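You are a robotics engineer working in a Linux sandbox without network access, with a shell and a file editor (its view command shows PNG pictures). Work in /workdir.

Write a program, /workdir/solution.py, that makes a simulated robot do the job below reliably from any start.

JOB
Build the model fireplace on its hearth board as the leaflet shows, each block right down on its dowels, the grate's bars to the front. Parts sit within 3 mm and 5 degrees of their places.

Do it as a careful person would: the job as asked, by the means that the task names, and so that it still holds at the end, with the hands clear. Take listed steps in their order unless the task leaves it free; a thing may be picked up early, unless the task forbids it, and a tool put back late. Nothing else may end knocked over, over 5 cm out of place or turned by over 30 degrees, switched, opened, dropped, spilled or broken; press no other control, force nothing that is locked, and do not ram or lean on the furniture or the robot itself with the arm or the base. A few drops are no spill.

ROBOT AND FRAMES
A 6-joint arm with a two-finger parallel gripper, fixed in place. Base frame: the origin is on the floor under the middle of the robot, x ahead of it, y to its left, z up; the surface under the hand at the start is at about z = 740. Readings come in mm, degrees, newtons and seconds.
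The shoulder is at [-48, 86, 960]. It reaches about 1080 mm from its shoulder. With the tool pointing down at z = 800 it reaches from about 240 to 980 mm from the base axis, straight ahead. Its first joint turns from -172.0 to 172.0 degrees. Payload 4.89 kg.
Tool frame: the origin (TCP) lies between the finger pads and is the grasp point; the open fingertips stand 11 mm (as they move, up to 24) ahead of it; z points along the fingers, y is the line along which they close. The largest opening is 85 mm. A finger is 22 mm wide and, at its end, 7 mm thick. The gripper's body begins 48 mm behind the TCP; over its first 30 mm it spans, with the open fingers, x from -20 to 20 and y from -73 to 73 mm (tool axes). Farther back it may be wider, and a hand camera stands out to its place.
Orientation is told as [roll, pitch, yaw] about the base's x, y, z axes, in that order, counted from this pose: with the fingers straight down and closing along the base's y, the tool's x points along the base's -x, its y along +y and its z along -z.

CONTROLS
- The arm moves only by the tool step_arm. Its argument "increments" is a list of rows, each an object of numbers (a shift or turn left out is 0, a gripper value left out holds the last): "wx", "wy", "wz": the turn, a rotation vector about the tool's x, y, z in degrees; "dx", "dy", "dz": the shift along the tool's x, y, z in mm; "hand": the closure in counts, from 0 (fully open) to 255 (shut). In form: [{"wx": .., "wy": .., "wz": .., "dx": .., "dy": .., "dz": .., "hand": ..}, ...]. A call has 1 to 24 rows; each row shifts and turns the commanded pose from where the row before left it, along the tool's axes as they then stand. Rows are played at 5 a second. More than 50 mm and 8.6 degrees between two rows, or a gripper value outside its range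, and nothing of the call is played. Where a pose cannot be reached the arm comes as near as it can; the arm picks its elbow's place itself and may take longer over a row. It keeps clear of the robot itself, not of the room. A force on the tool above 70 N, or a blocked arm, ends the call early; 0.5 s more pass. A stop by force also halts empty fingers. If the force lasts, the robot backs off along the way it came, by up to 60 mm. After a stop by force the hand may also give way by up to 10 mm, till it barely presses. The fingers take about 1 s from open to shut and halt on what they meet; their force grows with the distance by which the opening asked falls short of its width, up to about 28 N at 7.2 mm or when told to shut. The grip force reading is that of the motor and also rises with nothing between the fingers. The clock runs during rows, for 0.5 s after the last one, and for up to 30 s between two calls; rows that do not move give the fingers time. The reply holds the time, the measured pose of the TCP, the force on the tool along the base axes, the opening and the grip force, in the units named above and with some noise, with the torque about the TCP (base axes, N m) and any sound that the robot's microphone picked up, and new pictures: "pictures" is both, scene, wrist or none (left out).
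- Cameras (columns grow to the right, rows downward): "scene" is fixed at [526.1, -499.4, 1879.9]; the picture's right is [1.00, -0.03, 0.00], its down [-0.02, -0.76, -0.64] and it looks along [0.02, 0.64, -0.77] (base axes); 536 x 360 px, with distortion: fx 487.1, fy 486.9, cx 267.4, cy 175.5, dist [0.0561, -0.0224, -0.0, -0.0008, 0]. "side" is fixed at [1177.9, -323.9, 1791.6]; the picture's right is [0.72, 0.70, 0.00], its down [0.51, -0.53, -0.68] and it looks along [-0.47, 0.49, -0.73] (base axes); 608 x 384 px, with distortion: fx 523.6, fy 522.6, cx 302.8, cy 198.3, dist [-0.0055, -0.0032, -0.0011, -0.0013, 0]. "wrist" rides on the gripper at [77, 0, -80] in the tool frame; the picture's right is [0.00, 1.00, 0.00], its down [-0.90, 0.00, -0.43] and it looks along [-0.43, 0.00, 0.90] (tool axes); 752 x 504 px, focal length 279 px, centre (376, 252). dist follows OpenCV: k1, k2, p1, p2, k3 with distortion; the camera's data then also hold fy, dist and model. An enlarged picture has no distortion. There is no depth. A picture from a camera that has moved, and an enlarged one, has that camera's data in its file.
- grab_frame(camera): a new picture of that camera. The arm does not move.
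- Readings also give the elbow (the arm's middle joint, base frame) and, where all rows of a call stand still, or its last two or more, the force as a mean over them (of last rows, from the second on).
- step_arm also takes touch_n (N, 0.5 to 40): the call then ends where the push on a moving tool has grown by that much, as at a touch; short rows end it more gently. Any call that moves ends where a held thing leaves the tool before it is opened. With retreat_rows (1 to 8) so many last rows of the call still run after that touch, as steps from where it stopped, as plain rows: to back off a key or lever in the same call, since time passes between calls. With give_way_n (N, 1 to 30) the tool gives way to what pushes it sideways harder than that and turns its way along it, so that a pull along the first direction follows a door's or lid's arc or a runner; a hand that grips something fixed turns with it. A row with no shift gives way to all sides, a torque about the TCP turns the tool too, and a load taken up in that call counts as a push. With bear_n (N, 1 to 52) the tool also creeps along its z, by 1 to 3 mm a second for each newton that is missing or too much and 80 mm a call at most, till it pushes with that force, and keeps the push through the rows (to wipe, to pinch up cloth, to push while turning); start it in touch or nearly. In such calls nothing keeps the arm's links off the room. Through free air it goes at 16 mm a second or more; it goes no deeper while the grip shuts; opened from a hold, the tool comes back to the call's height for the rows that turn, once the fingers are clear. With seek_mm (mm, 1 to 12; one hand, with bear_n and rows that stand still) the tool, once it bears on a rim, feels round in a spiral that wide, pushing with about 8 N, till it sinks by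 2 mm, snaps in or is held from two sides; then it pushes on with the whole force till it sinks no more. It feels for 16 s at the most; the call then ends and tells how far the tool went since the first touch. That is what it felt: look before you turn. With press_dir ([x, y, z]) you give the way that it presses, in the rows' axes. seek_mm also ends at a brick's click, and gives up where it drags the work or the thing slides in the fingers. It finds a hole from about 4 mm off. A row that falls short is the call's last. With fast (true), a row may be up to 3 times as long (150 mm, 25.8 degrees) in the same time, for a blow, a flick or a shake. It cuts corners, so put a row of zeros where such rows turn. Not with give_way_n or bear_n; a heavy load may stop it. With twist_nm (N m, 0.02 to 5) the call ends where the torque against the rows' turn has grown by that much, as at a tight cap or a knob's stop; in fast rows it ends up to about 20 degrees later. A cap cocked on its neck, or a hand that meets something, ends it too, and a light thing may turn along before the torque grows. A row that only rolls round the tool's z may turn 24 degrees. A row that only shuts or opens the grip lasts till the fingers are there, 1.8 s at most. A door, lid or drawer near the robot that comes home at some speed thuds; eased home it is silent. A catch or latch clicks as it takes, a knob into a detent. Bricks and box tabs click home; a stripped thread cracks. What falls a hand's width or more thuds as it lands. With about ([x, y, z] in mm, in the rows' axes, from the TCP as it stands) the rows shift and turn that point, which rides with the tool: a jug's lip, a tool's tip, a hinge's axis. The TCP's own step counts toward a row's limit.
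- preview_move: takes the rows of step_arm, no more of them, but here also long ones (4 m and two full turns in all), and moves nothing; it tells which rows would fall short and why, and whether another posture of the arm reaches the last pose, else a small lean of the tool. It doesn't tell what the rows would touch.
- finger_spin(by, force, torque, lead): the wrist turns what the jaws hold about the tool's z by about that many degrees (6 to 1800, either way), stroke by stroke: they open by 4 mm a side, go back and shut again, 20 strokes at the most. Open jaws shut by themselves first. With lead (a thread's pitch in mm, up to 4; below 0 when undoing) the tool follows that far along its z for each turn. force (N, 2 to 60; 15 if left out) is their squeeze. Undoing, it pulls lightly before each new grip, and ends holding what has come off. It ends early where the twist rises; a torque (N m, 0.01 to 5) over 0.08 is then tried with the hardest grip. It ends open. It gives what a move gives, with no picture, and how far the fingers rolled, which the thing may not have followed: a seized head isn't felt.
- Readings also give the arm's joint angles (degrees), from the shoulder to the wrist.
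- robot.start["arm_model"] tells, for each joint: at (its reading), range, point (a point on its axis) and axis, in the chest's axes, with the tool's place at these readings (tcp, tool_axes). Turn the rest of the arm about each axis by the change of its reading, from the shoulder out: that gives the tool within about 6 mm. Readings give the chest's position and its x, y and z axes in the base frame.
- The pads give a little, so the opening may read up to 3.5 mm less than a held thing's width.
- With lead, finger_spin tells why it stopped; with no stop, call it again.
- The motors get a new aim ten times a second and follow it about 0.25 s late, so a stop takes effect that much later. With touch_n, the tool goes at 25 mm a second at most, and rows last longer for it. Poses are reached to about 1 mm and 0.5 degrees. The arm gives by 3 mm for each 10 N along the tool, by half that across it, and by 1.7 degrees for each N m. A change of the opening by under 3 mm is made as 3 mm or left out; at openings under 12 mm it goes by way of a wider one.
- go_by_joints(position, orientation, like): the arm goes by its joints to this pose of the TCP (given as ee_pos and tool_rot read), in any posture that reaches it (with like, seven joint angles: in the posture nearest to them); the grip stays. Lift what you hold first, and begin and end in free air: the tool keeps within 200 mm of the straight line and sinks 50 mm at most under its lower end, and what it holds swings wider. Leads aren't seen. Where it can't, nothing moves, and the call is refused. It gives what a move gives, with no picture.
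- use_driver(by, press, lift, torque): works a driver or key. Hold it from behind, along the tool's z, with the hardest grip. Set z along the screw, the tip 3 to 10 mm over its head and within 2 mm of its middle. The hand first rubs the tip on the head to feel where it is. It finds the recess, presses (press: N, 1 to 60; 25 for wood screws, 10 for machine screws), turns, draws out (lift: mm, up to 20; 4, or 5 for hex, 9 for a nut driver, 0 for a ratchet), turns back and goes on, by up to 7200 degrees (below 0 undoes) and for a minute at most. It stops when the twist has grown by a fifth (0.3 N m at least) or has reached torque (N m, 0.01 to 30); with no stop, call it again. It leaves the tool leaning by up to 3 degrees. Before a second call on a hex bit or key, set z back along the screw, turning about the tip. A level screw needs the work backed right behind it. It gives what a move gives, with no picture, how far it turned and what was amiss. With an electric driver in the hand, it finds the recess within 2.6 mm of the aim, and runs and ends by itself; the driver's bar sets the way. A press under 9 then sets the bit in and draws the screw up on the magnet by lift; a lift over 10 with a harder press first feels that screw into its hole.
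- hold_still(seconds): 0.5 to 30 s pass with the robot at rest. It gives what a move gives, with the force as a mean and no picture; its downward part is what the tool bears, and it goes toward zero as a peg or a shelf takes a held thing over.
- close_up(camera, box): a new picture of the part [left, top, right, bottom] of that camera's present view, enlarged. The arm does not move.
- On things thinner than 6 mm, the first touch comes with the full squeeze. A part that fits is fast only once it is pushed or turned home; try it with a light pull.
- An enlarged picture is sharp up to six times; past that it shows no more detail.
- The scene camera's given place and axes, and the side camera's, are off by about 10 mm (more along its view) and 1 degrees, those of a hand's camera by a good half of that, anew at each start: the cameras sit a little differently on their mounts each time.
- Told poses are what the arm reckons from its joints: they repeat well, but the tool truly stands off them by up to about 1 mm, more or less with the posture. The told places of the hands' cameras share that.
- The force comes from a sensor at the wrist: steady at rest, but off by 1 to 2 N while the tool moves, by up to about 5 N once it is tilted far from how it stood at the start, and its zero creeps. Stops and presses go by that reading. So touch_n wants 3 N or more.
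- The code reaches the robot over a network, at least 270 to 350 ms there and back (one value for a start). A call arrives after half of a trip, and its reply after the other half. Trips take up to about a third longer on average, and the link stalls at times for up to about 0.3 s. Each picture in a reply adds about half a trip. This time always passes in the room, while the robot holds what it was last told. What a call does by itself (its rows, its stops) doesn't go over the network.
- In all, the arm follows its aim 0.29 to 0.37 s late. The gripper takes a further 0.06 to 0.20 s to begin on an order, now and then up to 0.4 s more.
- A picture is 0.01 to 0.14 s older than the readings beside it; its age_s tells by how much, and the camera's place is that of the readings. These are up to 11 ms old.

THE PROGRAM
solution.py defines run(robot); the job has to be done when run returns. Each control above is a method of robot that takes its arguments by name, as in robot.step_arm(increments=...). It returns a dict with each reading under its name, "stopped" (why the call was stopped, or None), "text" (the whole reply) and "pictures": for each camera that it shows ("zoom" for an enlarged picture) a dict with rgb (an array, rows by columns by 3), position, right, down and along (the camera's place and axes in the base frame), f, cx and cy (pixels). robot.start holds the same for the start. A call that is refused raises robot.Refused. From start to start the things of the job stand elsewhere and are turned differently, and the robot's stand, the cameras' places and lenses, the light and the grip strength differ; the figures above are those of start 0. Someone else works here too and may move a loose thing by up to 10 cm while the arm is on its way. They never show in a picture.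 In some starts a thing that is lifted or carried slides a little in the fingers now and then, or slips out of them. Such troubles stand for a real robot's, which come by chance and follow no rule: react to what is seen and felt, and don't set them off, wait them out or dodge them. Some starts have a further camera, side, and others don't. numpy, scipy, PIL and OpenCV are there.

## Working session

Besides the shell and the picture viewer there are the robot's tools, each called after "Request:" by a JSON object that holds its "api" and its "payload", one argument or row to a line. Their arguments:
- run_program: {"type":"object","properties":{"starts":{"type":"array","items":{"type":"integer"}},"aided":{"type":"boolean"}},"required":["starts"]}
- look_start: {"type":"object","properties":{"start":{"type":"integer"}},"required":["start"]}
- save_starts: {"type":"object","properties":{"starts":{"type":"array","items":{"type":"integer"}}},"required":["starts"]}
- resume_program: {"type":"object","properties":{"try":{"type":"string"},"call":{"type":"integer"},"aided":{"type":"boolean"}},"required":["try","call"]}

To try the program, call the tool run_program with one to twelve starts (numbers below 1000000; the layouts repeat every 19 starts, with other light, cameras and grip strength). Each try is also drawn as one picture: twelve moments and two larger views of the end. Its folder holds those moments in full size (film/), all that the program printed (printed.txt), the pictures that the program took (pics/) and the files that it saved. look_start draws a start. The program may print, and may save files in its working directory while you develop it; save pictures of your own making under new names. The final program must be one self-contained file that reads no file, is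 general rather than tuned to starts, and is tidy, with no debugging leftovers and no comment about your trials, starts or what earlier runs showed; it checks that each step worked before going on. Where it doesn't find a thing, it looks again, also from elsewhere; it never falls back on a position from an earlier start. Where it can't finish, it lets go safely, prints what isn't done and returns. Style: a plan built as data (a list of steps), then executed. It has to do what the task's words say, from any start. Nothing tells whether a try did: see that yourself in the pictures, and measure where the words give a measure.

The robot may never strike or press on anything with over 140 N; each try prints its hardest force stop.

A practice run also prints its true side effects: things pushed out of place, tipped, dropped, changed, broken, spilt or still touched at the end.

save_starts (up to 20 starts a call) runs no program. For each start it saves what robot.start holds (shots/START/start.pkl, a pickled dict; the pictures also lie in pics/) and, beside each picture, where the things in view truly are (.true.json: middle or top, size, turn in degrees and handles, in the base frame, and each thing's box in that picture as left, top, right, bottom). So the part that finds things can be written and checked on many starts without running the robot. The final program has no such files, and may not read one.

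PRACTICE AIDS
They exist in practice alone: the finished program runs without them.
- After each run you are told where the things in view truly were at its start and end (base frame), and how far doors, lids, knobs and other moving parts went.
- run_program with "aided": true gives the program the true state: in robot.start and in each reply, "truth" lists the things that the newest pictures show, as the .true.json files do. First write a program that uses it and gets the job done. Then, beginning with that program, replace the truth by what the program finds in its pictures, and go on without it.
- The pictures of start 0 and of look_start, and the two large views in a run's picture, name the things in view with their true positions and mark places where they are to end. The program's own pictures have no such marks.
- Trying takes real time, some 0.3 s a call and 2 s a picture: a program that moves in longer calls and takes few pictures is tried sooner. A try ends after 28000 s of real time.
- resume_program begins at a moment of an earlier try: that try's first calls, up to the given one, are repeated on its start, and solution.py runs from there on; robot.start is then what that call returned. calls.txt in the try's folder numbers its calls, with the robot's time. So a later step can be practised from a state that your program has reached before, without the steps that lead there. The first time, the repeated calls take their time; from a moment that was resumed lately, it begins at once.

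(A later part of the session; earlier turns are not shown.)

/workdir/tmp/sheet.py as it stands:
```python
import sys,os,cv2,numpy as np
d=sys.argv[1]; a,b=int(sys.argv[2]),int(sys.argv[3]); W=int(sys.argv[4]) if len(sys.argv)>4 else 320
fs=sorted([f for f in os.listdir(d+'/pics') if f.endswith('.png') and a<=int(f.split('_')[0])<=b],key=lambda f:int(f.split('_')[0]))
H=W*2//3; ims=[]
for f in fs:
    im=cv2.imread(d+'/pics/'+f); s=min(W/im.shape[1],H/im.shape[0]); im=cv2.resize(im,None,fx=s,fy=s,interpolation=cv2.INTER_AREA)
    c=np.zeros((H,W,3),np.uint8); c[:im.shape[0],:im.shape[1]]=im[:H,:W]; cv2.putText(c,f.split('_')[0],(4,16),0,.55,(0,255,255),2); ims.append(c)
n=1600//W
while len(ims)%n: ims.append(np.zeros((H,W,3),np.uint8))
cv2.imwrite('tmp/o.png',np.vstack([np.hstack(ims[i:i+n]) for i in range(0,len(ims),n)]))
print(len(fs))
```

Request:
{"api": "run_program", "payload": {
  "starts": [1024,1025,1026,1027,1028,1029,1030,1031,1032,1033,1034,1035]
}}

```text
start 1024: the program ran to its end; ended at 4301 s after 1462 calls; force stops 0; side effects: none; picture: runs/045_start1024/film.png
truly, at the start (base frame, mm): hearth board middle [629.0, 431.0, 762.0], turned -53.0 degrees; log rack middle [393.0, 371.0, 751.0], turned 138.0 degrees; brick pier middle [478.0, 618.0, 782.0], turned 64.0 degrees; log rack middle [785.0, 17.0, 751.0], turned 154.0 degrees; brick pier middle [777.0, 113.0, 782.0], turned -4.0 degrees; fire grate middle [294.0, 622.0, 750.0], turned -133.0 degrees; chimney breast middle [531.0, 312.0, 779.0], turned -12.0 degrees; brick wall panel middle [399.0, 722.0, 779.0], turned -48.0 degrees; brick lintel middle [870.0, 238.0, 751.0], turned 129.0 degrees; wide chimney block middle [382.0, 640.0, 771.0], turned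 79.0 degrees; slim chimney block middle [854.0, 91.0, 772.0], turned 121.0 degrees; chimney coping middle [311.0, 725.0, 749.0], turned 100.0 degrees; chimney pot middle [566.0, 239.0, 751.0], turned -156.0 degrees; leaflet middle [734.0, 565.0, 885.0], turned -45.0 degrees
truly, at the end (base frame, mm): hearth board middle [631.0, 432.0, 762.0], turned -53.0 degrees; log rack middle [615.0, 478.0, 788.0], turned -53.0 degrees; brick pier middle [670.0, 393.0, 822.0], turned 123.0 degrees; log rack middle [674.0, 411.0, 788.0], turned -56.0 degrees; brick pier middle [542.0, 588.0, 759.0], turned 127.0 degrees; fire grate middle [647.0, 444.0, 787.0], turned -53.0 degrees; chimney breast middle [638.0, 438.0, 816.0], turned -53.0 degrees; brick wall panel middle [664.0, 458.0, 816.0], turned -53.0 degrees; brick lintel middle [382.0, 749.0, 751.0], turned 121.0 degrees; wide chimney block middle [382.0, 749.0, 787.0], turned 121.0 degrees; slim chimney block middle [767.0, 244.0, 772.0], turned -53.0 degrees; chimney coping middle [311.0, 725.0, 749.0], turned 100.0 degrees; chimney pot middle [566.0, 239.0, 751.0], turned -156.0 degrees; leaflet middle [734.0, 565.0, 885.0], turned -45.0 degrees
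truly, parts that move: door lever turns from 0 (shut) to 40 (open) degrees: -0 at the start, -0 to -0 on the way, -0 at the end
Not done: slim chimney block, coping, chimney pot. Last setback: there is nothing under the slim chimney block.

start 1025: the program ran to its end; ended at 992 s after 434 calls; force stops 0; side effects: none; picture: runs/045_start1025/film.png
truly, at the start (base frame, mm): hearth board middle [696.0, 319.0, 762.0], turned -43.0 degrees; log rack middle [398.0, 560.0, 751.0], turned 88.0 degrees; brick pier middle [468.0, 535.0, 782.0], turned 118.0 degrees; log rack middle [585.0, 226.0, 751.0], turned 110.0 degrees; brick pier middle [919.0, -65.0, 782.0], turned 76.0 degrees; fire grate middle [518.0, 383.0, 750.0], turned -128.0 degrees; chimney breast middle [840.0, 29.0, 779.0], turned 104.0 degrees; brick wall panel middle [595.0, 664.0, 779.0], turned -30.0 degrees; brick lintel middle [1057.0, 188.0, 751.0], turned -72.0 degrees; wide chimney block middle [521.0, 475.0, 771.0], turned 168.0 degrees; slim chimney block middle [886.0, 135.0, 772.0], turned 73.0 degrees; chimney coping middle [333.0, 464.0, 749.0], turned 153.0 degrees; chimney pot middle [644.0, 144.0, 751.0], turned 85.0 degrees
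truly, at the end (base frame, mm): hearth board middle [697.0, 319.0, 762.0], turned -43.0 degrees; log rack middle [742.0, 299.0, 788.0], turned -43.0 degrees; brick pier middle [656.0, 388.0, 819.0], turned 138.0 degrees; log rack middle [672.0, 363.0, 788.0], turned -43.0 degrees; brick pier middle [768.0, 284.0, 819.0], turned 137.0 degrees; fire grate middle [710.0, 333.0, 787.0], turned -42.0 degrees; chimney breast middle [702.0, 326.0, 816.0], turned -43.0 degrees; brick wall panel middle [725.0, 350.0, 816.0], turned -43.0 degrees; brick lintel middle [712.0, 336.0, 866.0], turned -43.0 degrees; wide chimney block middle [712.0, 337.0, 901.0], turned 137.0 degrees; slim chimney block middle [712.0, 337.0, 957.0], turned 137.0 degrees; chimney coping middle [712.0, 337.0, 991.0], turned 137.0 degrees; chimney pot middle [712.0, 337.0, 1005.0], turned 89.0 degrees; leaflet middle [830.0, 475.0, 885.0], turned -46.0 degrees
truly, parts that move: door lever turns from 0 (shut) to 40 (open) degrees: -0 at the start, -0 to -0 on the way, -0 at the end
The fireplace is built.

start 1026: the program ran to its end; ended at 1449 s after 558 calls; force stops 0; side effects: none; picture: runs/045_start1026/film.png
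truly, at the start (base frame, mm): hearth board middle [591.0, 389.0, 762.0], turned -44.0 degrees; log rack middle [330.0, 663.0, 751.0], turned 171.0 degrees; brick pier middle [273.0, 636.0, 782.0], turned 40.0 degrees; log rack middle [420.0, 360.0, 751.0], turned -128.0 degrees; brick pier middle [862.0, 95.0, 782.0], turned 170.0 degrees; fire grate middle [247.0, 515.0, 750.0], turned -63.0 degrees; chimney breast middle [763.0, 281.0, 779.0], turned 107.0 degrees; brick wall panel middle [440.0, 720.0, 779.0], turned -37.0 degrees; brick lintel middle [921.0, 257.0, 751.0], turned 1.0 degrees; wide chimney block middle [371.0, 580.0, 771.0], turned 170.0 degrees; slim chimney block middle [739.0, 173.0, 772.0], turned -69.0 degrees; chimney coping middle [465.0, 534.0, 749.0], turned -44.0 degrees; chimney pot middle [539.0, 200.0, 751.0], turned 52.0 degrees
truly, at the end (base frame, mm): hearth board middle [591.0, 390.0, 762.0], turned -44.0 degrees; log rack middle [636.0, 367.0, 788.0], turned -44.0 degrees; brick pier middle [661.0, 353.0, 819.0], turned -44.0 degrees; log rack middle [568.0, 434.0, 788.0], turned -44.0 degrees; brick pier middle [552.0, 459.0, 819.0], turned 136.0 degrees; fire grate middle [605.0, 404.0, 787.0], turned -44.0 degrees; chimney breast middle [597.0, 395.0, 816.0], turned -44.0 degrees; brick wall panel middle [620.0, 419.0, 816.0], turned -44.0 degrees; brick lintel middle [607.0, 406.0, 866.0], turned -44.0 degrees; wide chimney block middle [607.0, 406.0, 901.0], turned 136.0 degrees; slim chimney block middle [607.0, 406.0, 957.0], turned -44.0 degrees; chimney coping middle [607.0, 407.0, 991.0], turned -44.0 degrees; chimney pot middle [607.0, 407.0, 1005.0], turned 54.0 degrees; leaflet middle [682.0, 543.0, 885.0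], turned -47.0 degrees
truly, parts that move: door lever turns from 0 (shut) to 40 (open) degrees: -0 at the start, -0 to -0 on the way, -0 at the end
The fireplace is built.

start 1027: the program ran to its end; ended at 1028 s after 432 calls; force stops 0; side effects: none; picture: runs/045_start1027/film.png
truly, at the start (base frame, mm): hearth board middle [628.0, 223.0, 762.0], turned -42.0 degrees; log rack middle [467.0, 344.0, 751.0], turned -130.0 degrees; brick pier middle [488.0, 128.0, 782.0], turned 67.0 degrees; log rack middle [570.0, 121.0, 751.0], turned -163.0 degrees; brick pier middle [689.0, 18.0, 782.0], turned 170.0 degrees; fire grate middle [465.0, 410.0, 750.0], turned -65.0 degrees; chimney breast middle [741.0, -41.0, 779.0], turned 165.0 degrees; brick wall panel middle [584.0, 527.0, 779.0], turned -42.0 degrees; brick lintel middle [965.0, 27.0, 751.0], turned -17.0 degrees; wide chimney block middle [409.0, 276.0, 771.0], turned -169.0 degrees; slim chimney block middle [876.0, -45.0, 772.0], turned -89.0 degrees; chimney coping middle [398.0, 382.0, 749.0], turned -118.0 degrees; chimney pot middle [663.0, -102.0, 751.0], turned 36.0 degrees; glue bottle middle [396.0, 679.0, 827.0], turned -35.0 degrees; door lever middle [-59.0, 396.0, 1021.0], turned to -0.0 degrees (shut 0.0, open 40.0)
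truly, at the end (base frame, mm): hearth board middle [628.0, 223.0, 762.0], turned -42.0 degrees; log rack middle [603.0, 267.0, 788.0], turned -42.0 degrees; brick pier middle [700.0, 190.0, 819.0], turned 138.0 degrees; log rack middle [672.0, 204.0, 788.0], turned -42.0 degrees; brick pier middle [586.0, 291.0, 819.0], turned 138.0 degrees; fire grate middle [641.0, 239.0, 787.0], turned -42.0 degrees; chimney breast middle [634.0, 230.0, 816.0], turned -42.0 degrees; brick wall panel middle [656.0, 255.0, 816.0], turned -42.0 degrees; brick lintel middle [643.0, 240.0, 866.0], turned -42.0 degrees; wide chimney block middle [643.0, 240.0, 901.0], turned 138.0 degrees; slim chimney block middle [643.0, 240.0, 957.0], turned -42.0 degrees; chimney coping middle [643.0, 241.0, 991.0], turned -42.0 degrees; chimney pot middle [643.0, 241.0, 1005.0], turned 38.0 degrees; leaflet middle [785.0, 313.0, 885.0], turned -45.0 degrees
truly, parts that move: door lever turns from 0 (shut) to 40 (open) degrees: -0 at the start, -0 to -0 on the way, -0 at the end
The fireplace is built.

start 1028: the program ran to its end; ended at 963 s after 414 calls; force stops 0; side effects: none; picture: runs/045_start1028/film.png
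truly, at the start (base frame, mm): hearth board middle [590.0, 239.0, 762.0], turned -44.0 degrees; log rack middle [558.0, 101.0, 751.0], turned -21.0 degrees; brick pier middle [385.0, 256.0, 782.0], turned -54.0 degrees; log rack middle [674.0, -92.0, 751.0], turned -131.0 degrees; brick pier middle [808.0, -204.0, 782.0], turned 59.0 degrees; fire grate middle [300.0, 360.0, 750.0], turned -50.0 degrees; chimney breast middle [704.0, -8.0, 779.0], turned -122.0 degrees; brick wall panel middle [463.0, 546.0, 779.0], turned -46.0 degrees; brick lintel middle [940.0, 69.0, 751.0], turned -169.0 degrees; wide chimney block middle [364.0, 490.0, 771.0], turned 125.0 degrees; slim chimney block middle [800.0, 9.0, 772.0], turned 21.0 degrees; chimney coping middle [224.0, 412.0, 749.0], turned 133.0 degrees; chimney pot middle [752.0, -111.0, 751.0], turned 114.0 degrees; leaflet middle [737.0, 357.0, 885.0], turned -47.0 degrees
truly, at the end (base frame, mm): hearth board middle [590.0, 239.0, 762.0], turned -44.0 degrees; log rack middle [566.0, 283.0, 788.0], turned -44.0 degrees; brick pier middle [551.0, 308.0, 819.0], turned -44.0 degrees; log rack middle [635.0, 218.0, 788.0], turned -44.0 degrees; brick pier middle [660.0, 202.0, 819.0], turned 137.0 degrees; fire grate middle [604.0, 253.0, 787.0], turned -44.0 degrees; chimney breast middle [596.0, 245.0, 816.0], turned -44.0 degrees; brick wall panel middle [619.0, 269.0, 816.0], turned -44.0 degrees; brick lintel middle [605.0, 255.0, 866.0], turned 136.0 degrees; wide chimney block middle [605.0, 255.0, 901.0], turned 136.0 degrees; slim chimney block middle [606.0, 255.0, 957.0], turned -44.0 degrees; chimney coping middle [606.0, 255.0, 991.0], turned 136.0 degrees; chimney pot middle [606.0, 255.0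, 1005.0], turned 101.0 degrees; leaflet middle [737.0, 357.0, 885.0], turned -47.0 degrees
truly, parts that move: door lever turns from 0 (shut) to 40 (open) degrees: -0 at the start, -0 to -0 on the way, -0 at the end
The fireplace is built.

start 1029: the program ran to its end; ended at 1051 s after 448 calls; force stops 0; side effects: none; picture: runs/045_start1029/film.png
truly, at the start (base frame, mm): hearth board middle [691.0, 308.0, 762.0], turned 113.0 degrees; log rack middle [443.0, 697.0, 751.0], turned -51.0 degrees; brick pier middle [437.0, 559.0, 782.0], turned 161.0 degrees; log rack middle [899.0, 122.0, 751.0], turned 18.0 degrees; brick pier middle [890.0, 42.0, 782.0], turned -170.0 degrees; fire grate middle [476.0, 501.0, 750.0], turned 171.0 degrees; chimney breast middle [762.0, 80.0, 779.0], turned -134.0 degrees; brick wall panel middle [590.0, 650.0, 779.0], turned -35.0 degrees; brick lintel middle [1086.0, 211.0, 751.0], turned -43.0 degrees; wide chimney block middle [586.0, 510.0, 771.0], turned -21.0 degrees; slim chimney block middle [950.0, 190.0, 772.0], turned -134.0 degrees; chimney coping middle [376.0, 602.0, 749.0], turned 166.0 degrees; chimney pot middle [1042.0, 165.0, 751.0], turned -98.0 degrees; door lever middle [47.0, 573.0, 1021.0], turned to -0.0 degrees (shut 0.0, open 40.0); door middle [-157.0, 369.0, 999.0], turned to 0.0 degrees (shut 0.0, open 100.0)
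truly, at the end (base frame, mm): hearth board middle [692.0, 308.0, 762.0], turned 113.0 degrees; log rack middle [696.0, 257.0, 788.0], turned 113.0 degrees; brick pier middle [701.0, 229.0, 819.0], turned 113.0 degrees; log rack middle [657.0, 344.0, 788.0], turned 113.0 degrees; brick pier middle [641.0, 369.0, 819.0], turned 113.0 degrees; fire grate middle [673.0, 300.0, 787.0], turned 114.0 degrees; chimney breast middle [684.0, 304.0, 816.0], turned 113.0 degrees; brick wall panel middle [653.0, 291.0, 816.0], turned -67.0 degrees; brick lintel middle [671.0, 298.0, 866.0], turned -67.0 degrees; wide chimney block middle [671.0, 298.0, 901.0], turned -67.0 degrees; slim chimney block middle [671.0, 298.0, 957.0], turned -66.0 degrees; chimney coping middle [671.0, 298.0, 991.0], turned 113.0 degrees; chimney pot middle [671.0, 298.0, 1005.0], turned -101.0 degrees; leaflet middle [855.0, 467.0, 885.0], turned -51.0 degrees
truly, parts that move: door lever turns from 0 (shut) to 40 (open) degrees: -0 at the start, -0 to -0 on the way, -0 at the end; door turns from 0 (shut) to 100 (open) degrees: 0 at the start, 0 to 0 on the way, 0 at the end
The fireplace is built.

start 1030: the program ran to its end; ended at 1013 s after 431 calls; force stops 0; side effects: none; picture: runs/045_start1030/film.png
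truly, at the start (base frame, mm): hearth board middle [564.0, 302.0, 762.0], turned -55.0 degrees; log rack middle [509.0, 117.0, 751.0], turned -132.0 degrees; brick pier middle [274.0, 417.0, 782.0], turned 27.0 degrees; log rack middle [556.0, 59.0, 751.0], turned 128.0 degrees; brick pier middle [797.0, -10.0, 782.0], turned 143.0 degrees; fire grate middle [320.0, 461.0, 750.0], turned -110.0 degrees; chimney breast middle [393.0, 266.0, 779.0], turned -177.0 degrees; brick wall panel middle [436.0, 620.0, 779.0], turned -21.0 degrees; brick lintel middle [814.0, 142.0, 751.0], turned -44.0 degrees; wide chimney block middle [389.0, 512.0, 771.0], turned 172.0 degrees; slim chimney block middle [744.0, 88.0, 772.0], turned -107.0 degrees; chimney coping middle [328.0, 370.0, 749.0], turned 53.0 degrees; chimney pot middle [873.0, 220.0, 751.0], turned 102.0 degrees; leaflet middle [713.0, 452.0, 885.0], turned -43.0 degrees
truly, at the end (base frame, mm): hearth board middle [564.0, 302.0, 762.0], turned -55.0 degrees; log rack middle [550.0, 350.0, 788.0], turned -55.0 degrees; brick pier middle [627.0, 252.0, 819.0], turned -55.0 degrees; log rack middle [604.0, 272.0, 788.0], turned -55.0 degrees; brick pier middle [540.0, 377.0, 819.0], turned 125.0 degrees; fire grate middle [581.0, 313.0, 787.0], turned -55.0 degrees; chimney breast middle [572.0, 307.0, 816.0], turned -55.0 degrees; brick wall panel middle [599.0, 326.0, 816.0], turned -56.0 degrees; brick lintel middle [583.0, 315.0, 866.0], turned -55.0 degrees; wide chimney block middle [583.0, 315.0, 901.0], turned 125.0 degrees; slim chimney block middle [584.0, 315.0, 957.0], turned -55.0 degrees; chimney coping middle [583.0, 315.0, 991.0], turned 125.0 degrees; chimney pot middle [583.0, 315.0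, 1005.0], turned 101.0 degrees; leaflet middle [713.0, 452.0, 885.0], turned -43.0 degrees
truly, parts that move: door lever turns from 0 (shut) to 40 (open) degrees: -0 at the start, -0 to -0 on the way, -0 at the end
The fireplace is built.

start 1031: the program ran to its end; ended at 1253 s after 512 calls; force stops 0; side effects: none; picture: runs/045_start1031/film.png
truly, at the start (base frame, mm): hearth board middle [580.0, 247.0, 762.0], turned -54.0 degrees; log rack middle [297.0, 565.0, 751.0], turned 7.0 degrees; brick pier middle [454.0, 167.0, 782.0], turned 144.0 degrees; log rack middle [542.0, 89.0, 751.0], turned -121.0 degrees; brick pier middle [666.0, 59.0, 782.0], turned 3.0 degrees; fire grate middle [357.0, 304.0, 750.0], turned -54.0 degrees; chimney breast middle [860.0, -68.0, 779.0], turned 66.0 degrees; brick wall panel middle [427.0, 577.0, 779.0], turned -30.0 degrees; brick lintel middle [926.0, 137.0, 751.0], turned -34.0 degrees; wide chimney block middle [380.0, 478.0, 771.0], turned 135.0 degrees; slim chimney block middle [727.0, -31.0, 772.0], turned -1.0 degrees; chimney coping middle [274.0, 460.0, 749.0], turned -153.0 degrees; chimney pot middle [787.0, -114.0, 751.0], turned 70.0 degrees; leaflet middle [682.0, 403.0, 885.0], turned -44.0 degrees
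truly, at the end (base frame, mm): hearth board middle [580.0, 247.0, 762.0], turned -54.0 degrees; log rack middle [564.0, 295.0, 788.0], turned -54.0 degrees; brick pier middle [553.0, 322.0, 819.0], turned 126.0 degrees; log rack middle [620.0, 219.0, 788.0], turned -53.0 degrees; brick pier middle [644.0, 199.0, 819.0], turned -54.0 degrees; fire grate middle [596.0, 259.0, 787.0], turned -54.0 degrees; chimney breast middle [587.0, 252.0, 816.0], turned -54.0 degrees; brick wall panel middle [614.0, 272.0, 816.0], turned -54.0 degrees; brick lintel middle [598.0, 260.0, 866.0], turned -54.0 degrees; wide chimney block middle [598.0, 260.0, 901.0], turned 126.0 degrees; slim chimney block middle [599.0, 260.0, 957.0], turned -54.0 degrees; chimney coping middle [598.0, 260.0, 991.0], turned 126.0 degrees; chimney pot middle [598.0, 260.0, 1005.0], turned 81.0 degrees; leaflet middle [682.0, 403.0, 885.0], turned -44.0 degrees
truly, parts that move: door lever turns from 0 (shut) to 40 (open) degrees: -0 at the start, -0 to -0 on the way, -0 at the end
The fireplace is built.

start 1032: the program ran to its end; ended at 929 s after 430 calls; force stops 0; side effects: none; picture: runs/045_start1032/film.png
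truly, at the start (base frame, mm): hearth board middle [520.0, 302.0, 762.0], turned -43.0 degrees; log rack middle [401.0, 512.0, 751.0], turned 67.0 degrees; brick pier middle [286.0, 326.0, 782.0], turned -105.0 degrees; log rack middle [390.0, 244.0, 751.0], turned 150.0 degrees; brick pier middle [472.0, 144.0, 782.0], turned -39.0 degrees; fire grate middle [347.0, 381.0, 750.0], turned -84.0 degrees; chimney breast middle [661.0, 132.0, 779.0], turned -47.0 degrees; brick wall panel middle [430.0, 640.0, 779.0], turned -73.0 degrees; brick lintel middle [743.0, -102.0, 751.0], turned -86.0 degrees; wide chimney block middle [305.0, 463.0, 771.0], turned 67.0 degrees; slim chimney block middle [836.0, 7.0, 772.0], turned -139.0 degrees; chimney coping middle [178.0, 455.0, 749.0], turned 6.0 degrees; chimney pot middle [533.0, 47.0, 751.0], turned 59.0 degrees; leaflet middle [706.0, 375.0, 885.0], turned -43.0 degrees
truly, at the end (base frame, mm): hearth board middle [520.0, 302.0, 762.0], turned -43.0 degrees; log rack middle [496.0, 346.0, 788.0], turned -43.0 degrees; brick pier middle [591.0, 266.0, 819.0], turned -43.0 degrees; log rack middle [566.0, 280.0, 788.0], turned -43.0 degrees; brick pier middle [480.0, 371.0, 819.0], turned -43.0 degrees; fire grate middle [534.0, 317.0, 787.0], turned -43.0 degrees; chimney breast middle [526.0, 309.0, 816.0], turned -44.0 degrees; brick wall panel middle [549.0, 333.0, 816.0], turned -43.0 degrees; brick lintel middle [535.0, 318.0, 866.0], turned -43.0 degrees; wide chimney block middle [536.0, 318.0, 901.0], turned 137.0 degrees; slim chimney block middle [536.0, 319.0, 957.0], turned 137.0 degrees; chimney coping middle [536.0, 319.0, 991.0], turned -43.0 degrees; chimney pot middle [536.0, 319.0, 1005.0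], turned 69.0 degrees; leaflet middle [706.0, 375.0, 885.0], turned -43.0 degrees
truly, parts that move: door lever turns from 0 (shut) to 40 (open) degrees: -0 at the start, -0 to -0 on the way, -0 at the end
The fireplace is built.

start 1033: the program ran to its end; ended at 1388 s after 560 calls; force stops 0; side effects: none; picture: runs/045_start1033/film.png
truly, at the start (base frame, mm): hearth board middle [755.0, 382.0, 762.0], turned -48.0 degrees; log rack middle [734.0, 221.0, 751.0], turned -107.0 degrees; brick pier middle [477.0, 680.0, 782.0], turned 144.0 degrees; log rack middle [639.0, 224.0, 751.0], turned -153.0 degrees; brick pier middle [882.0, 142.0, 782.0], turned -169.0 degrees; fire grate middle [418.0, 492.0, 750.0], turned -77.0 degrees; chimney breast middle [769.0, 150.0, 779.0], turned 47.0 degrees; brick wall panel middle [631.0, 689.0, 779.0], turned -18.0 degrees; brick lintel middle [1063.0, 196.0, 751.0], turned 41.0 degrees; wide chimney block middle [532.0, 566.0, 771.0], turned -96.0 degrees; slim chimney block middle [943.0, 48.0, 772.0], turned 37.0 degrees; chimney coping middle [376.0, 698.0, 749.0], turned -103.0 degrees; chimney pot middle [1082.0, 5.0, 751.0], turned 140.0 degrees; door lever middle [47.0, 573.0, 1021.0], turned to -0.0 degrees (shut 0.0, open 40.0); glue bottle middle [502.0, 856.0, 827.0], turned -35.0 degrees
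truly, at the end (base frame, mm): hearth board middle [755.0, 382.0, 762.0], turned -48.0 degrees; log rack middle [798.0, 357.0, 788.0], turned -48.0 degrees; brick pier middle [722.0, 454.0, 819.0], turned 132.0 degrees; log rack middle [735.0, 428.0, 788.0], turned -48.0 degrees; brick pier middle [823.0, 340.0, 819.0], turned 131.0 degrees; fire grate middle [769.0, 395.0, 787.0], turned -48.0 degrees; chimney breast middle [762.0, 387.0, 816.0], turned -48.0 degrees; brick wall panel middle [787.0, 410.0, 816.0], turned -48.0 degrees; brick lintel middle [772.0, 397.0, 866.0], turned -48.0 degrees; wide chimney block middle [772.0, 397.0, 901.0], turned -49.0 degrees; slim chimney block middle [772.0, 397.0, 957.0], turned -48.0 degrees; chimney coping middle [772.0, 397.0, 991.0], turned -48.0 degrees; chimney pot middle [772.0, 397.0, 1005.0], turned 158.0 degrees; leaflet middle [879.0, 496.0, 885.0], turned -46.0 degrees
truly, parts that move: door lever turns from 0 (shut) to 40 (open) degrees: -0 at the start, -0 to -0 on the way, -0 at the end
The fireplace is built.

start 1034: the program ran to its end; ended at 1265 s after 507 calls; force stops 0; side effects: none; picture: runs/045_start1034/film.png
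truly, at the start (base frame, mm): hearth board middle [648.0, 234.0, 762.0], turned -63.0 degrees; log rack middle [300.0, 530.0, 751.0], turned 123.0 degrees; brick pier middle [482.0, 187.0, 782.0], turned 59.0 degrees; log rack middle [964.0, -79.0, 751.0], turned 102.0 degrees; brick pier middle [758.0, -82.0, 782.0], turned -24.0 degrees; fire grate middle [374.0, 464.0, 750.0], turned -94.0 degrees; chimney breast middle [819.0, 85.0, 779.0], turned 47.0 degrees; brick wall panel middle [510.0, 540.0, 779.0], turned -63.0 degrees; brick lintel middle [953.0, 110.0, 751.0], turned -29.0 degrees; wide chimney block middle [491.0, 402.0, 771.0], turned -133.0 degrees; slim chimney block middle [846.0, 0.0, 772.0], turned 37.0 degrees; chimney coping middle [286.0, 418.0, 749.0], turned -88.0 degrees; chimney pot middle [889.0, -57.0, 751.0], turned -94.0 degrees
truly, at the end (base frame, mm): hearth board middle [648.0, 234.0, 762.0], turned -63.0 degrees; log rack middle [684.0, 198.0, 788.0], turned -63.0 degrees; brick pier middle [703.0, 176.0, 819.0], turned 117.0 degrees; log rack middle [641.0, 283.0, 788.0], turned -63.0 degrees; brick pier middle [634.0, 312.0, 819.0], turned -63.0 degrees; chimney breast middle [656.0, 238.0, 816.0], turned -63.0 degrees; brick wall panel middle [686.0, 253.0, 816.0], turned -63.0 degrees; brick lintel middle [668.0, 244.0, 866.0], turned -63.0 degrees; wide chimney block middle [668.0, 244.0, 901.0], turned -63.0 degrees; slim chimney block middle [668.0, 244.0, 957.0], turned 117.0 degrees; chimney coping middle [669.0, 244.0, 991.0], turned -63.0 degrees; chimney pot middle [669.0, 244.0, 1005.0], turned -85.0 degrees; leaflet middle [770.0, 388.0, 885.0], turned -45.0 degrees
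The fireplace is built.

start 1035: the program ran to its end; ended at 1101 s after 462 calls; force stops 0; side effects: none; picture: runs/045_start1035/film.png
truly, at the start (base frame, mm): hearth board middle [548.0, 393.0, 762.0], turned -46.0 degrees; log rack middle [375.0, 522.0, 751.0], turned -45.0 degrees; brick pier middle [480.0, 682.0, 782.0], turned -116.0 degrees; log rack middle [712.0, 150.0, 751.0], turned -164.0 degrees; brick pier middle [858.0, 267.0, 782.0], turned -158.0 degrees; fire grate middle [289.0, 425.0, 750.0], turned 60.0 degrees; chimney breast middle [524.0, 229.0, 779.0], turned -144.0 degrees; brick wall panel middle [510.0, 744.0, 779.0], turned -48.0 degrees; brick lintel middle [810.0, 191.0, 751.0], turned -32.0 degrees; wide chimney block middle [357.0, 598.0, 771.0], turned -26.0 degrees; slim chimney block middle [649.0, 220.0, 772.0], turned -163.0 degrees; chimney coping middle [351.0, 389.0, 749.0], turned -96.0 degrees; chimney pot middle [794.0, 47.0, 751.0], turned -21.0 degrees; leaflet middle [687.0, 503.0, 885.0], turned -43.0 degrees
truly, at the end (base frame, mm): hearth board middle [548.0, 394.0, 762.0], turned -46.0 degrees; log rack middle [526.0, 440.0, 788.0], turned -46.0 degrees; brick pier middle [617.0, 354.0, 819.0], turned -47.0 degrees; log rack middle [590.0, 372.0, 788.0], turned -46.0 degrees; brick pier middle [512.0, 464.0, 819.0], turned 134.0 degrees; fire grate middle [562.0, 408.0, 787.0], turned -47.0 degrees; chimney breast middle [554.0, 400.0, 816.0], turned -46.0 degrees; brick wall panel middle [578.0, 423.0, 816.0], turned -46.0 degrees; brick lintel middle [564.0, 410.0, 866.0], turned -46.0 degrees; wide chimney block middle [564.0, 410.0, 901.0], turned -46.0 degrees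; slim chimney block middle [565.0, 410.0, 957.0], turned 134.0 degrees; chimney coping middle [564.0, 410.0, 991.0], turned -46.0 degrees; chimney pot middle [564.0, 410.0, 1005.0], turned -9.0 degrees; leaflet middle [687.0, 503.0, 885.0], turned -43.0 degrees
truly, parts that move: door lever turns from 0 (shut) to 40 (open) degrees: -0 at the start, -0 to -0 on the way, -0 at the end
The fireplace is built.
```

```bash
cd /workdir; ls runs/045_start1024/film; python3 tmp/sheet.py runs/045_start1024 330 520 266; awk '$1>=290 && $1<440' runs/045_start1024/calls.txt | sed 's/ s step_arm/s/; s/ s close_up/C/' | tr '\n' ';'
```

```text
00_0s.png
01_98s.png
02_165s.png
03_343s.png
04_679s.png
05_1087s.png
06_1358s.png
07_1857s.png
08_2554s.png
09_3390s.png
10_3789s.png
11_4301s.png
66
290 647.5s;291 647.8C;292 649.3s;293 652.1s;294 654.5s;295 654.9C;296 656.7s;297 667.1s;298 667.4C;299 668.8C;300 670.8s;301 674.0s;302 675.2s;303 679.1s;304 681.9s;305 682.2C;306 687.0s;307 688.1s;308 688.5C;309 690.9s;310 692.5s;311 692.9C;312 695.2s;313 698.6s;314 700.4s;315 705.8s;316 706.9s;317 708.1s;318 711.7s;319 712.0C;320 714.2s;321 717.0s;322 717.4C;323 718.8s;324 722.0s;325 724.2s;326 724.6C;327 726.6s;328 734.5s;329 735.7s;330 741.8s;331 744.5s;332 745.7s;333 746.1C;334 748.6s;335 749.8s;336 750.1C;337 752.5s;338 753.7s;339 754.1C;340 756.4s;341 757.6s;342 758.0C;343 763.6s;344 764.8s;345 765.1C;346 767.5s;347 768.7s;348 769.0C;349 771.2s;350 772.4s;351 772.8C;352 775.0s;353 776.2s;354 776.6C;355 805.8s;356 806.2C;357 810.4s;358 810.8C;359 814.2s;360 814.5C;361 820.6s;362 822.7s;363 823.1C;364 843.6s;365 849.4s;366 849.8C;367 855.9s;368 860.3s;369 860.6C;370 864.5s;371 864.8C;372 883.8s;373 887.8s;374 888.1C;375 902.9s;376 908.7s;377 910.5s;378 910.8C;379 914.2s;380 914.6C;381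 918.0s;382 918.4C;383 924.4s;384 926.2s;385 926.5C;386 943.7s;387 944.0C;388 947.9s;389 948.2C;390 954.3s;391 957.7s;392 958.1C;393 961.9s;394 962.2C;395 981.3s;396 984.1s;397 984.4C;398 989.2s;399 989.6C;400 993.0s;401 993.4C;402 996.8s;403 997.1C;404 1017.1s;405 1019.8s;406 1020.2C;407 1023.6s;408 1023.9C;409 1027.3s;410 1027.7C;411 1031.5s;412 1031.8C;413 1049.5s;414 1049.9C;415 1056.0s;416 1058.2s;417 1058.6C;418 1062.0s;419 1062.3C;420 1067.2s;421 1067.6C;422 1086.6s;423 1090.3s;424 1090.7C;425 1095.5s;426 1095.9C;427 1102.0s;428 1105.4s;429 1105.7C;430 1109.2s;431 1109.5C;432 1130.4s;433 1133.8s;434 1134.2C;435 1137.6s;436 1138.0C;437 1141.3s;438 1141.7C;439 1144.2s;
```

View /workdir/tmp/o.png

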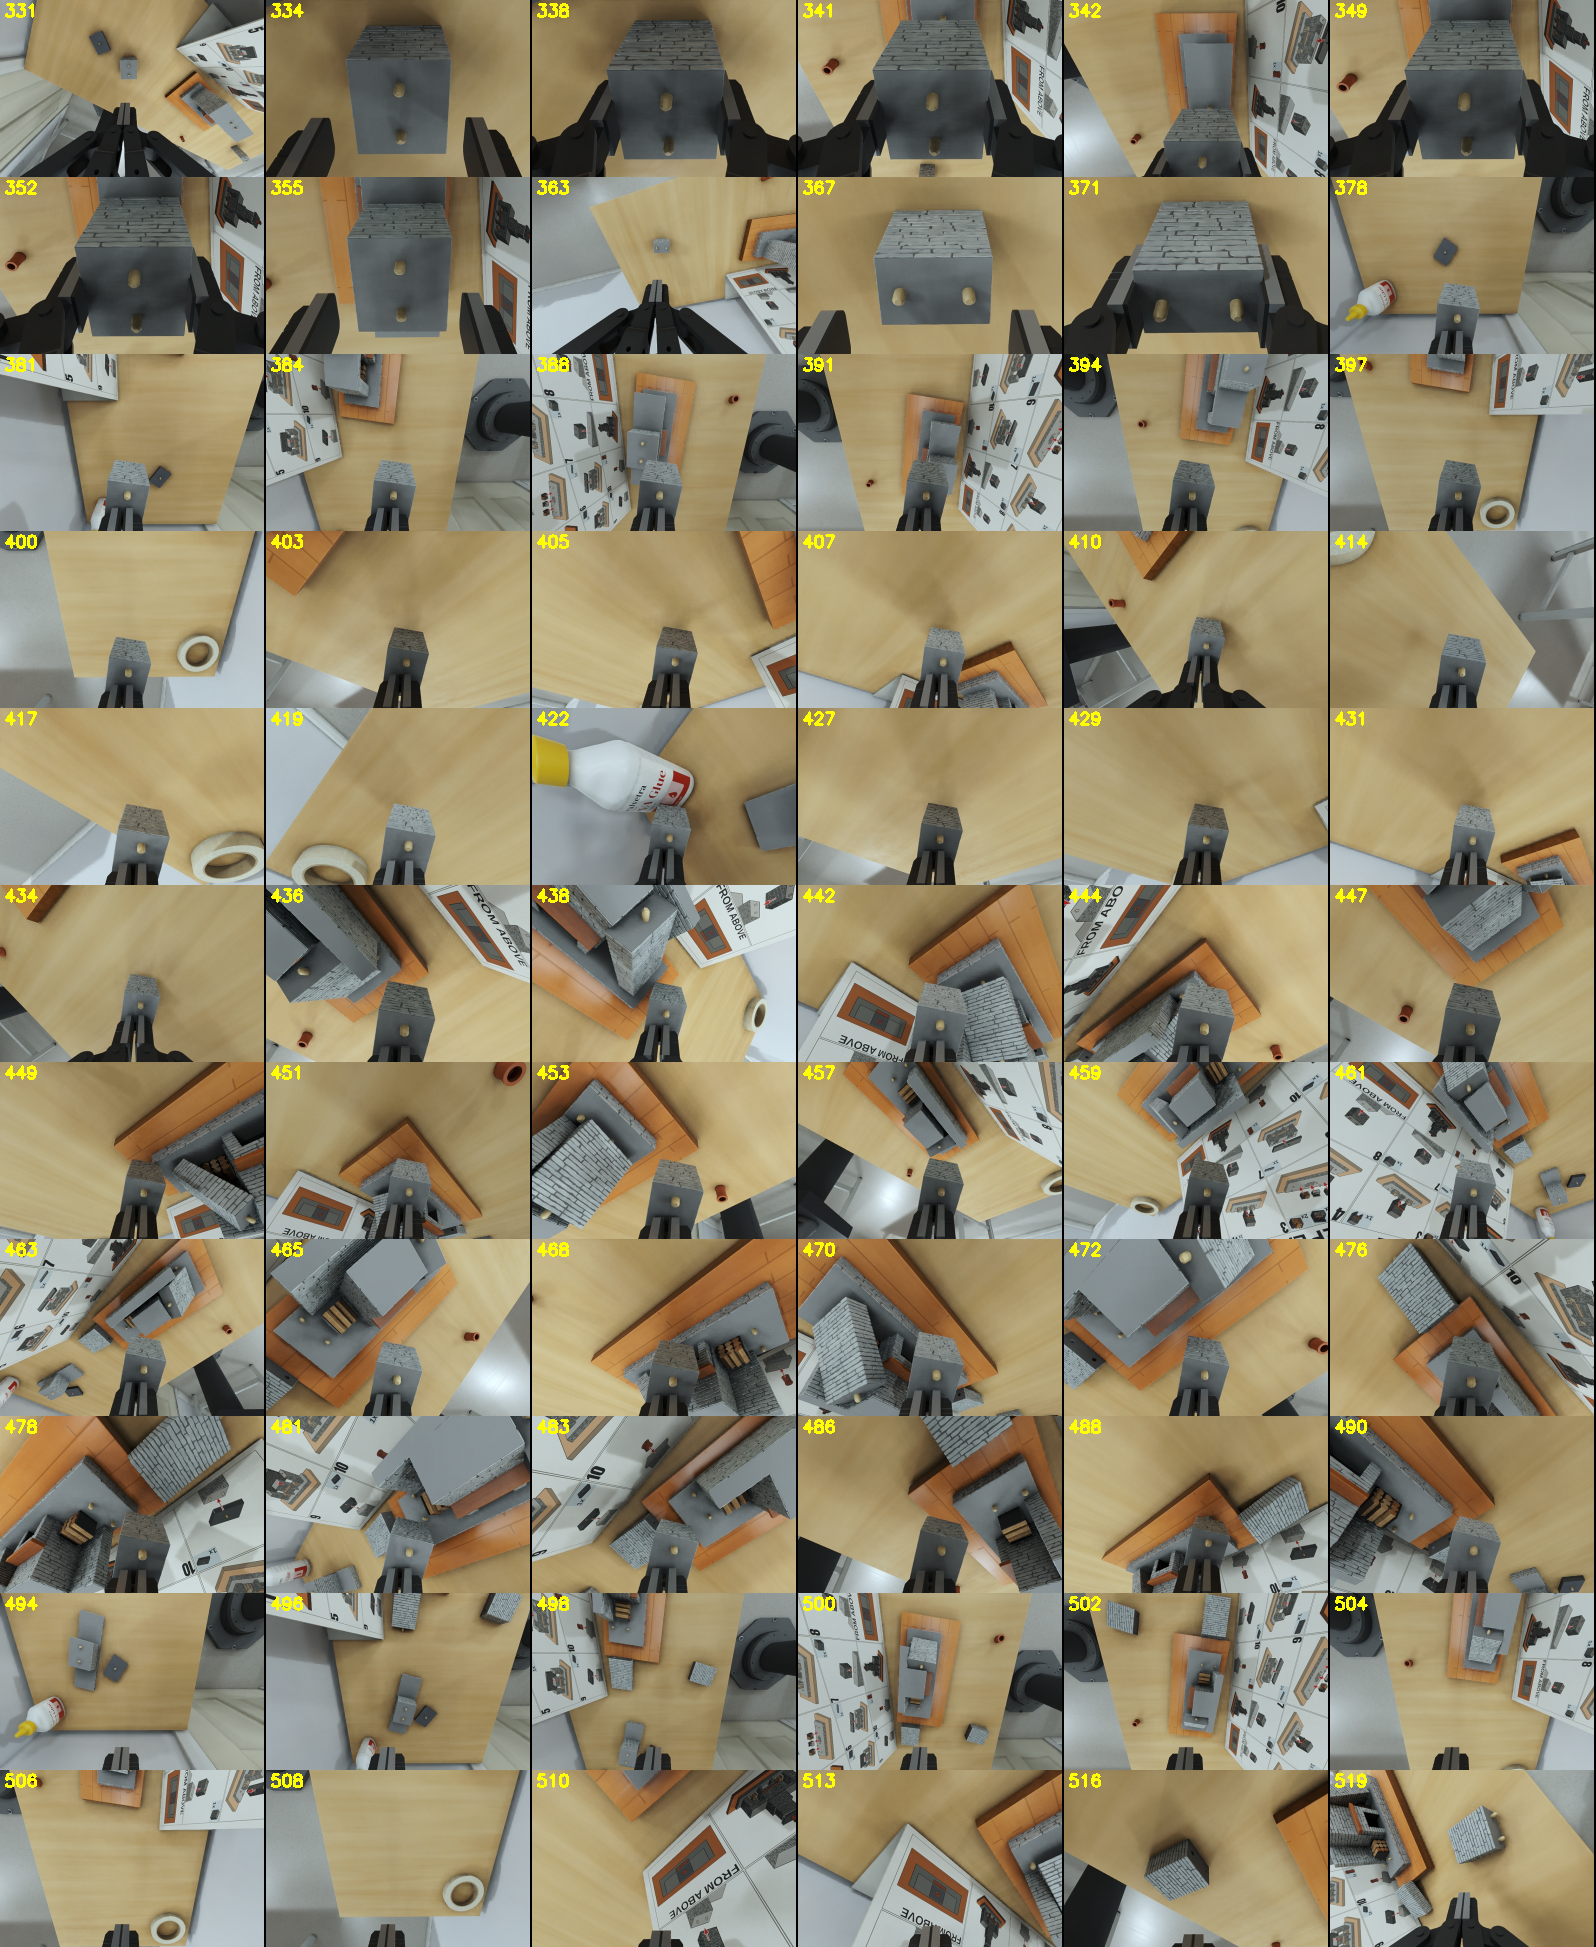

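View /workdir/runs/045_start1034/film.png

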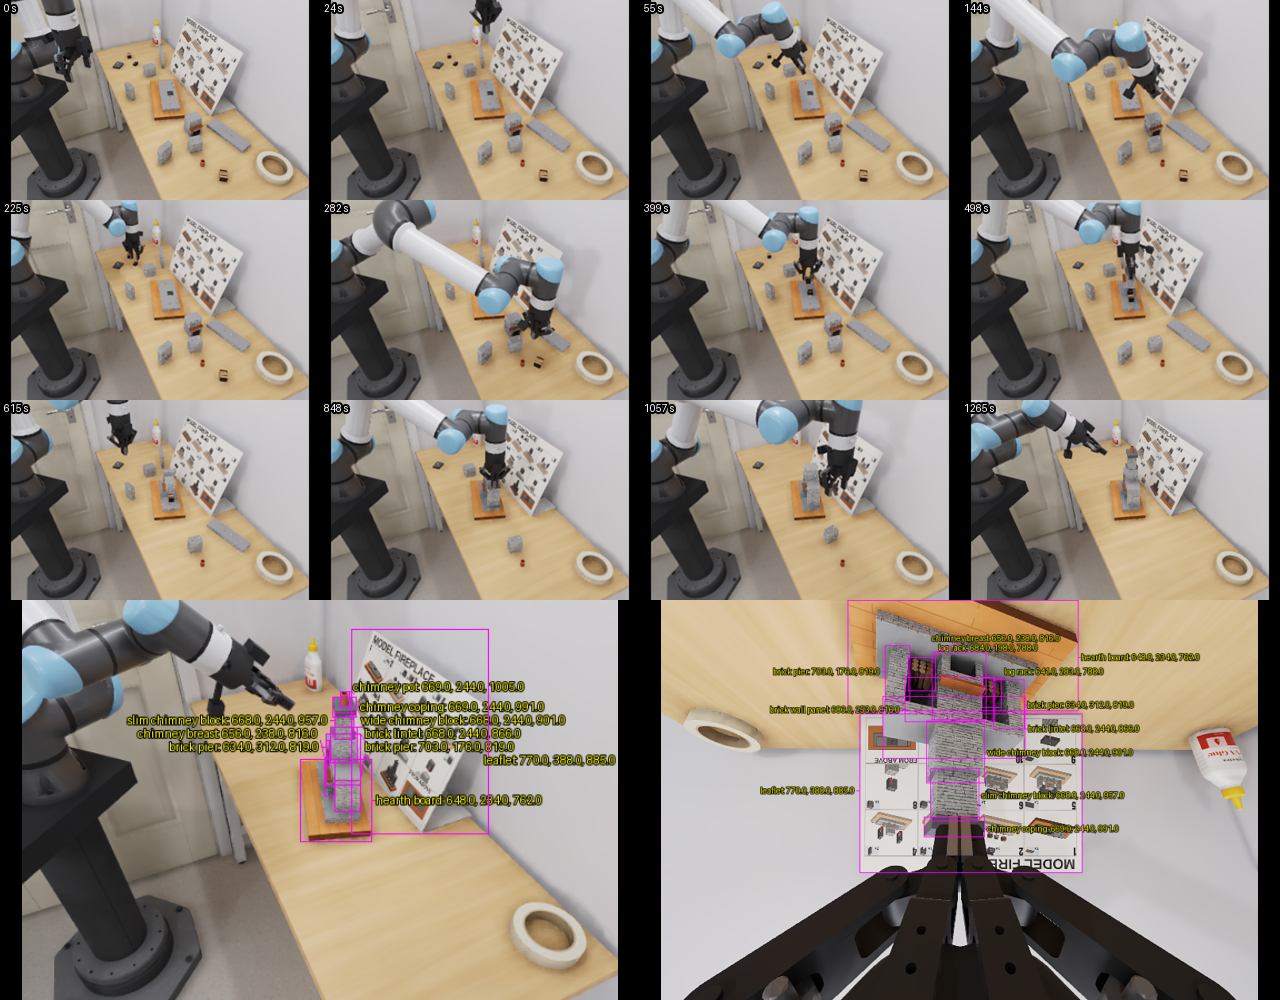

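```bash
cd /workdir; python3 - <<'E'
import glob,pickle,collections
c=collections.Counter()
for f in sorted(glob.glob('/workdir/runs/04[12]_start*/n00*_survey.pkl'))[:40]:
    d=pickle.load(open(f,'rb')); c.update(w for p,(w,at) in d['views'])
print(c)
E
grep -h "width" runs/00[1-5]*/printed.txt | sort | uniq | head -20; python3 tmp/sheet.py runs/045_start1034 50 260 266
```

```text
Counter({0: 339, 85: 117})
width: 85.3
55
```

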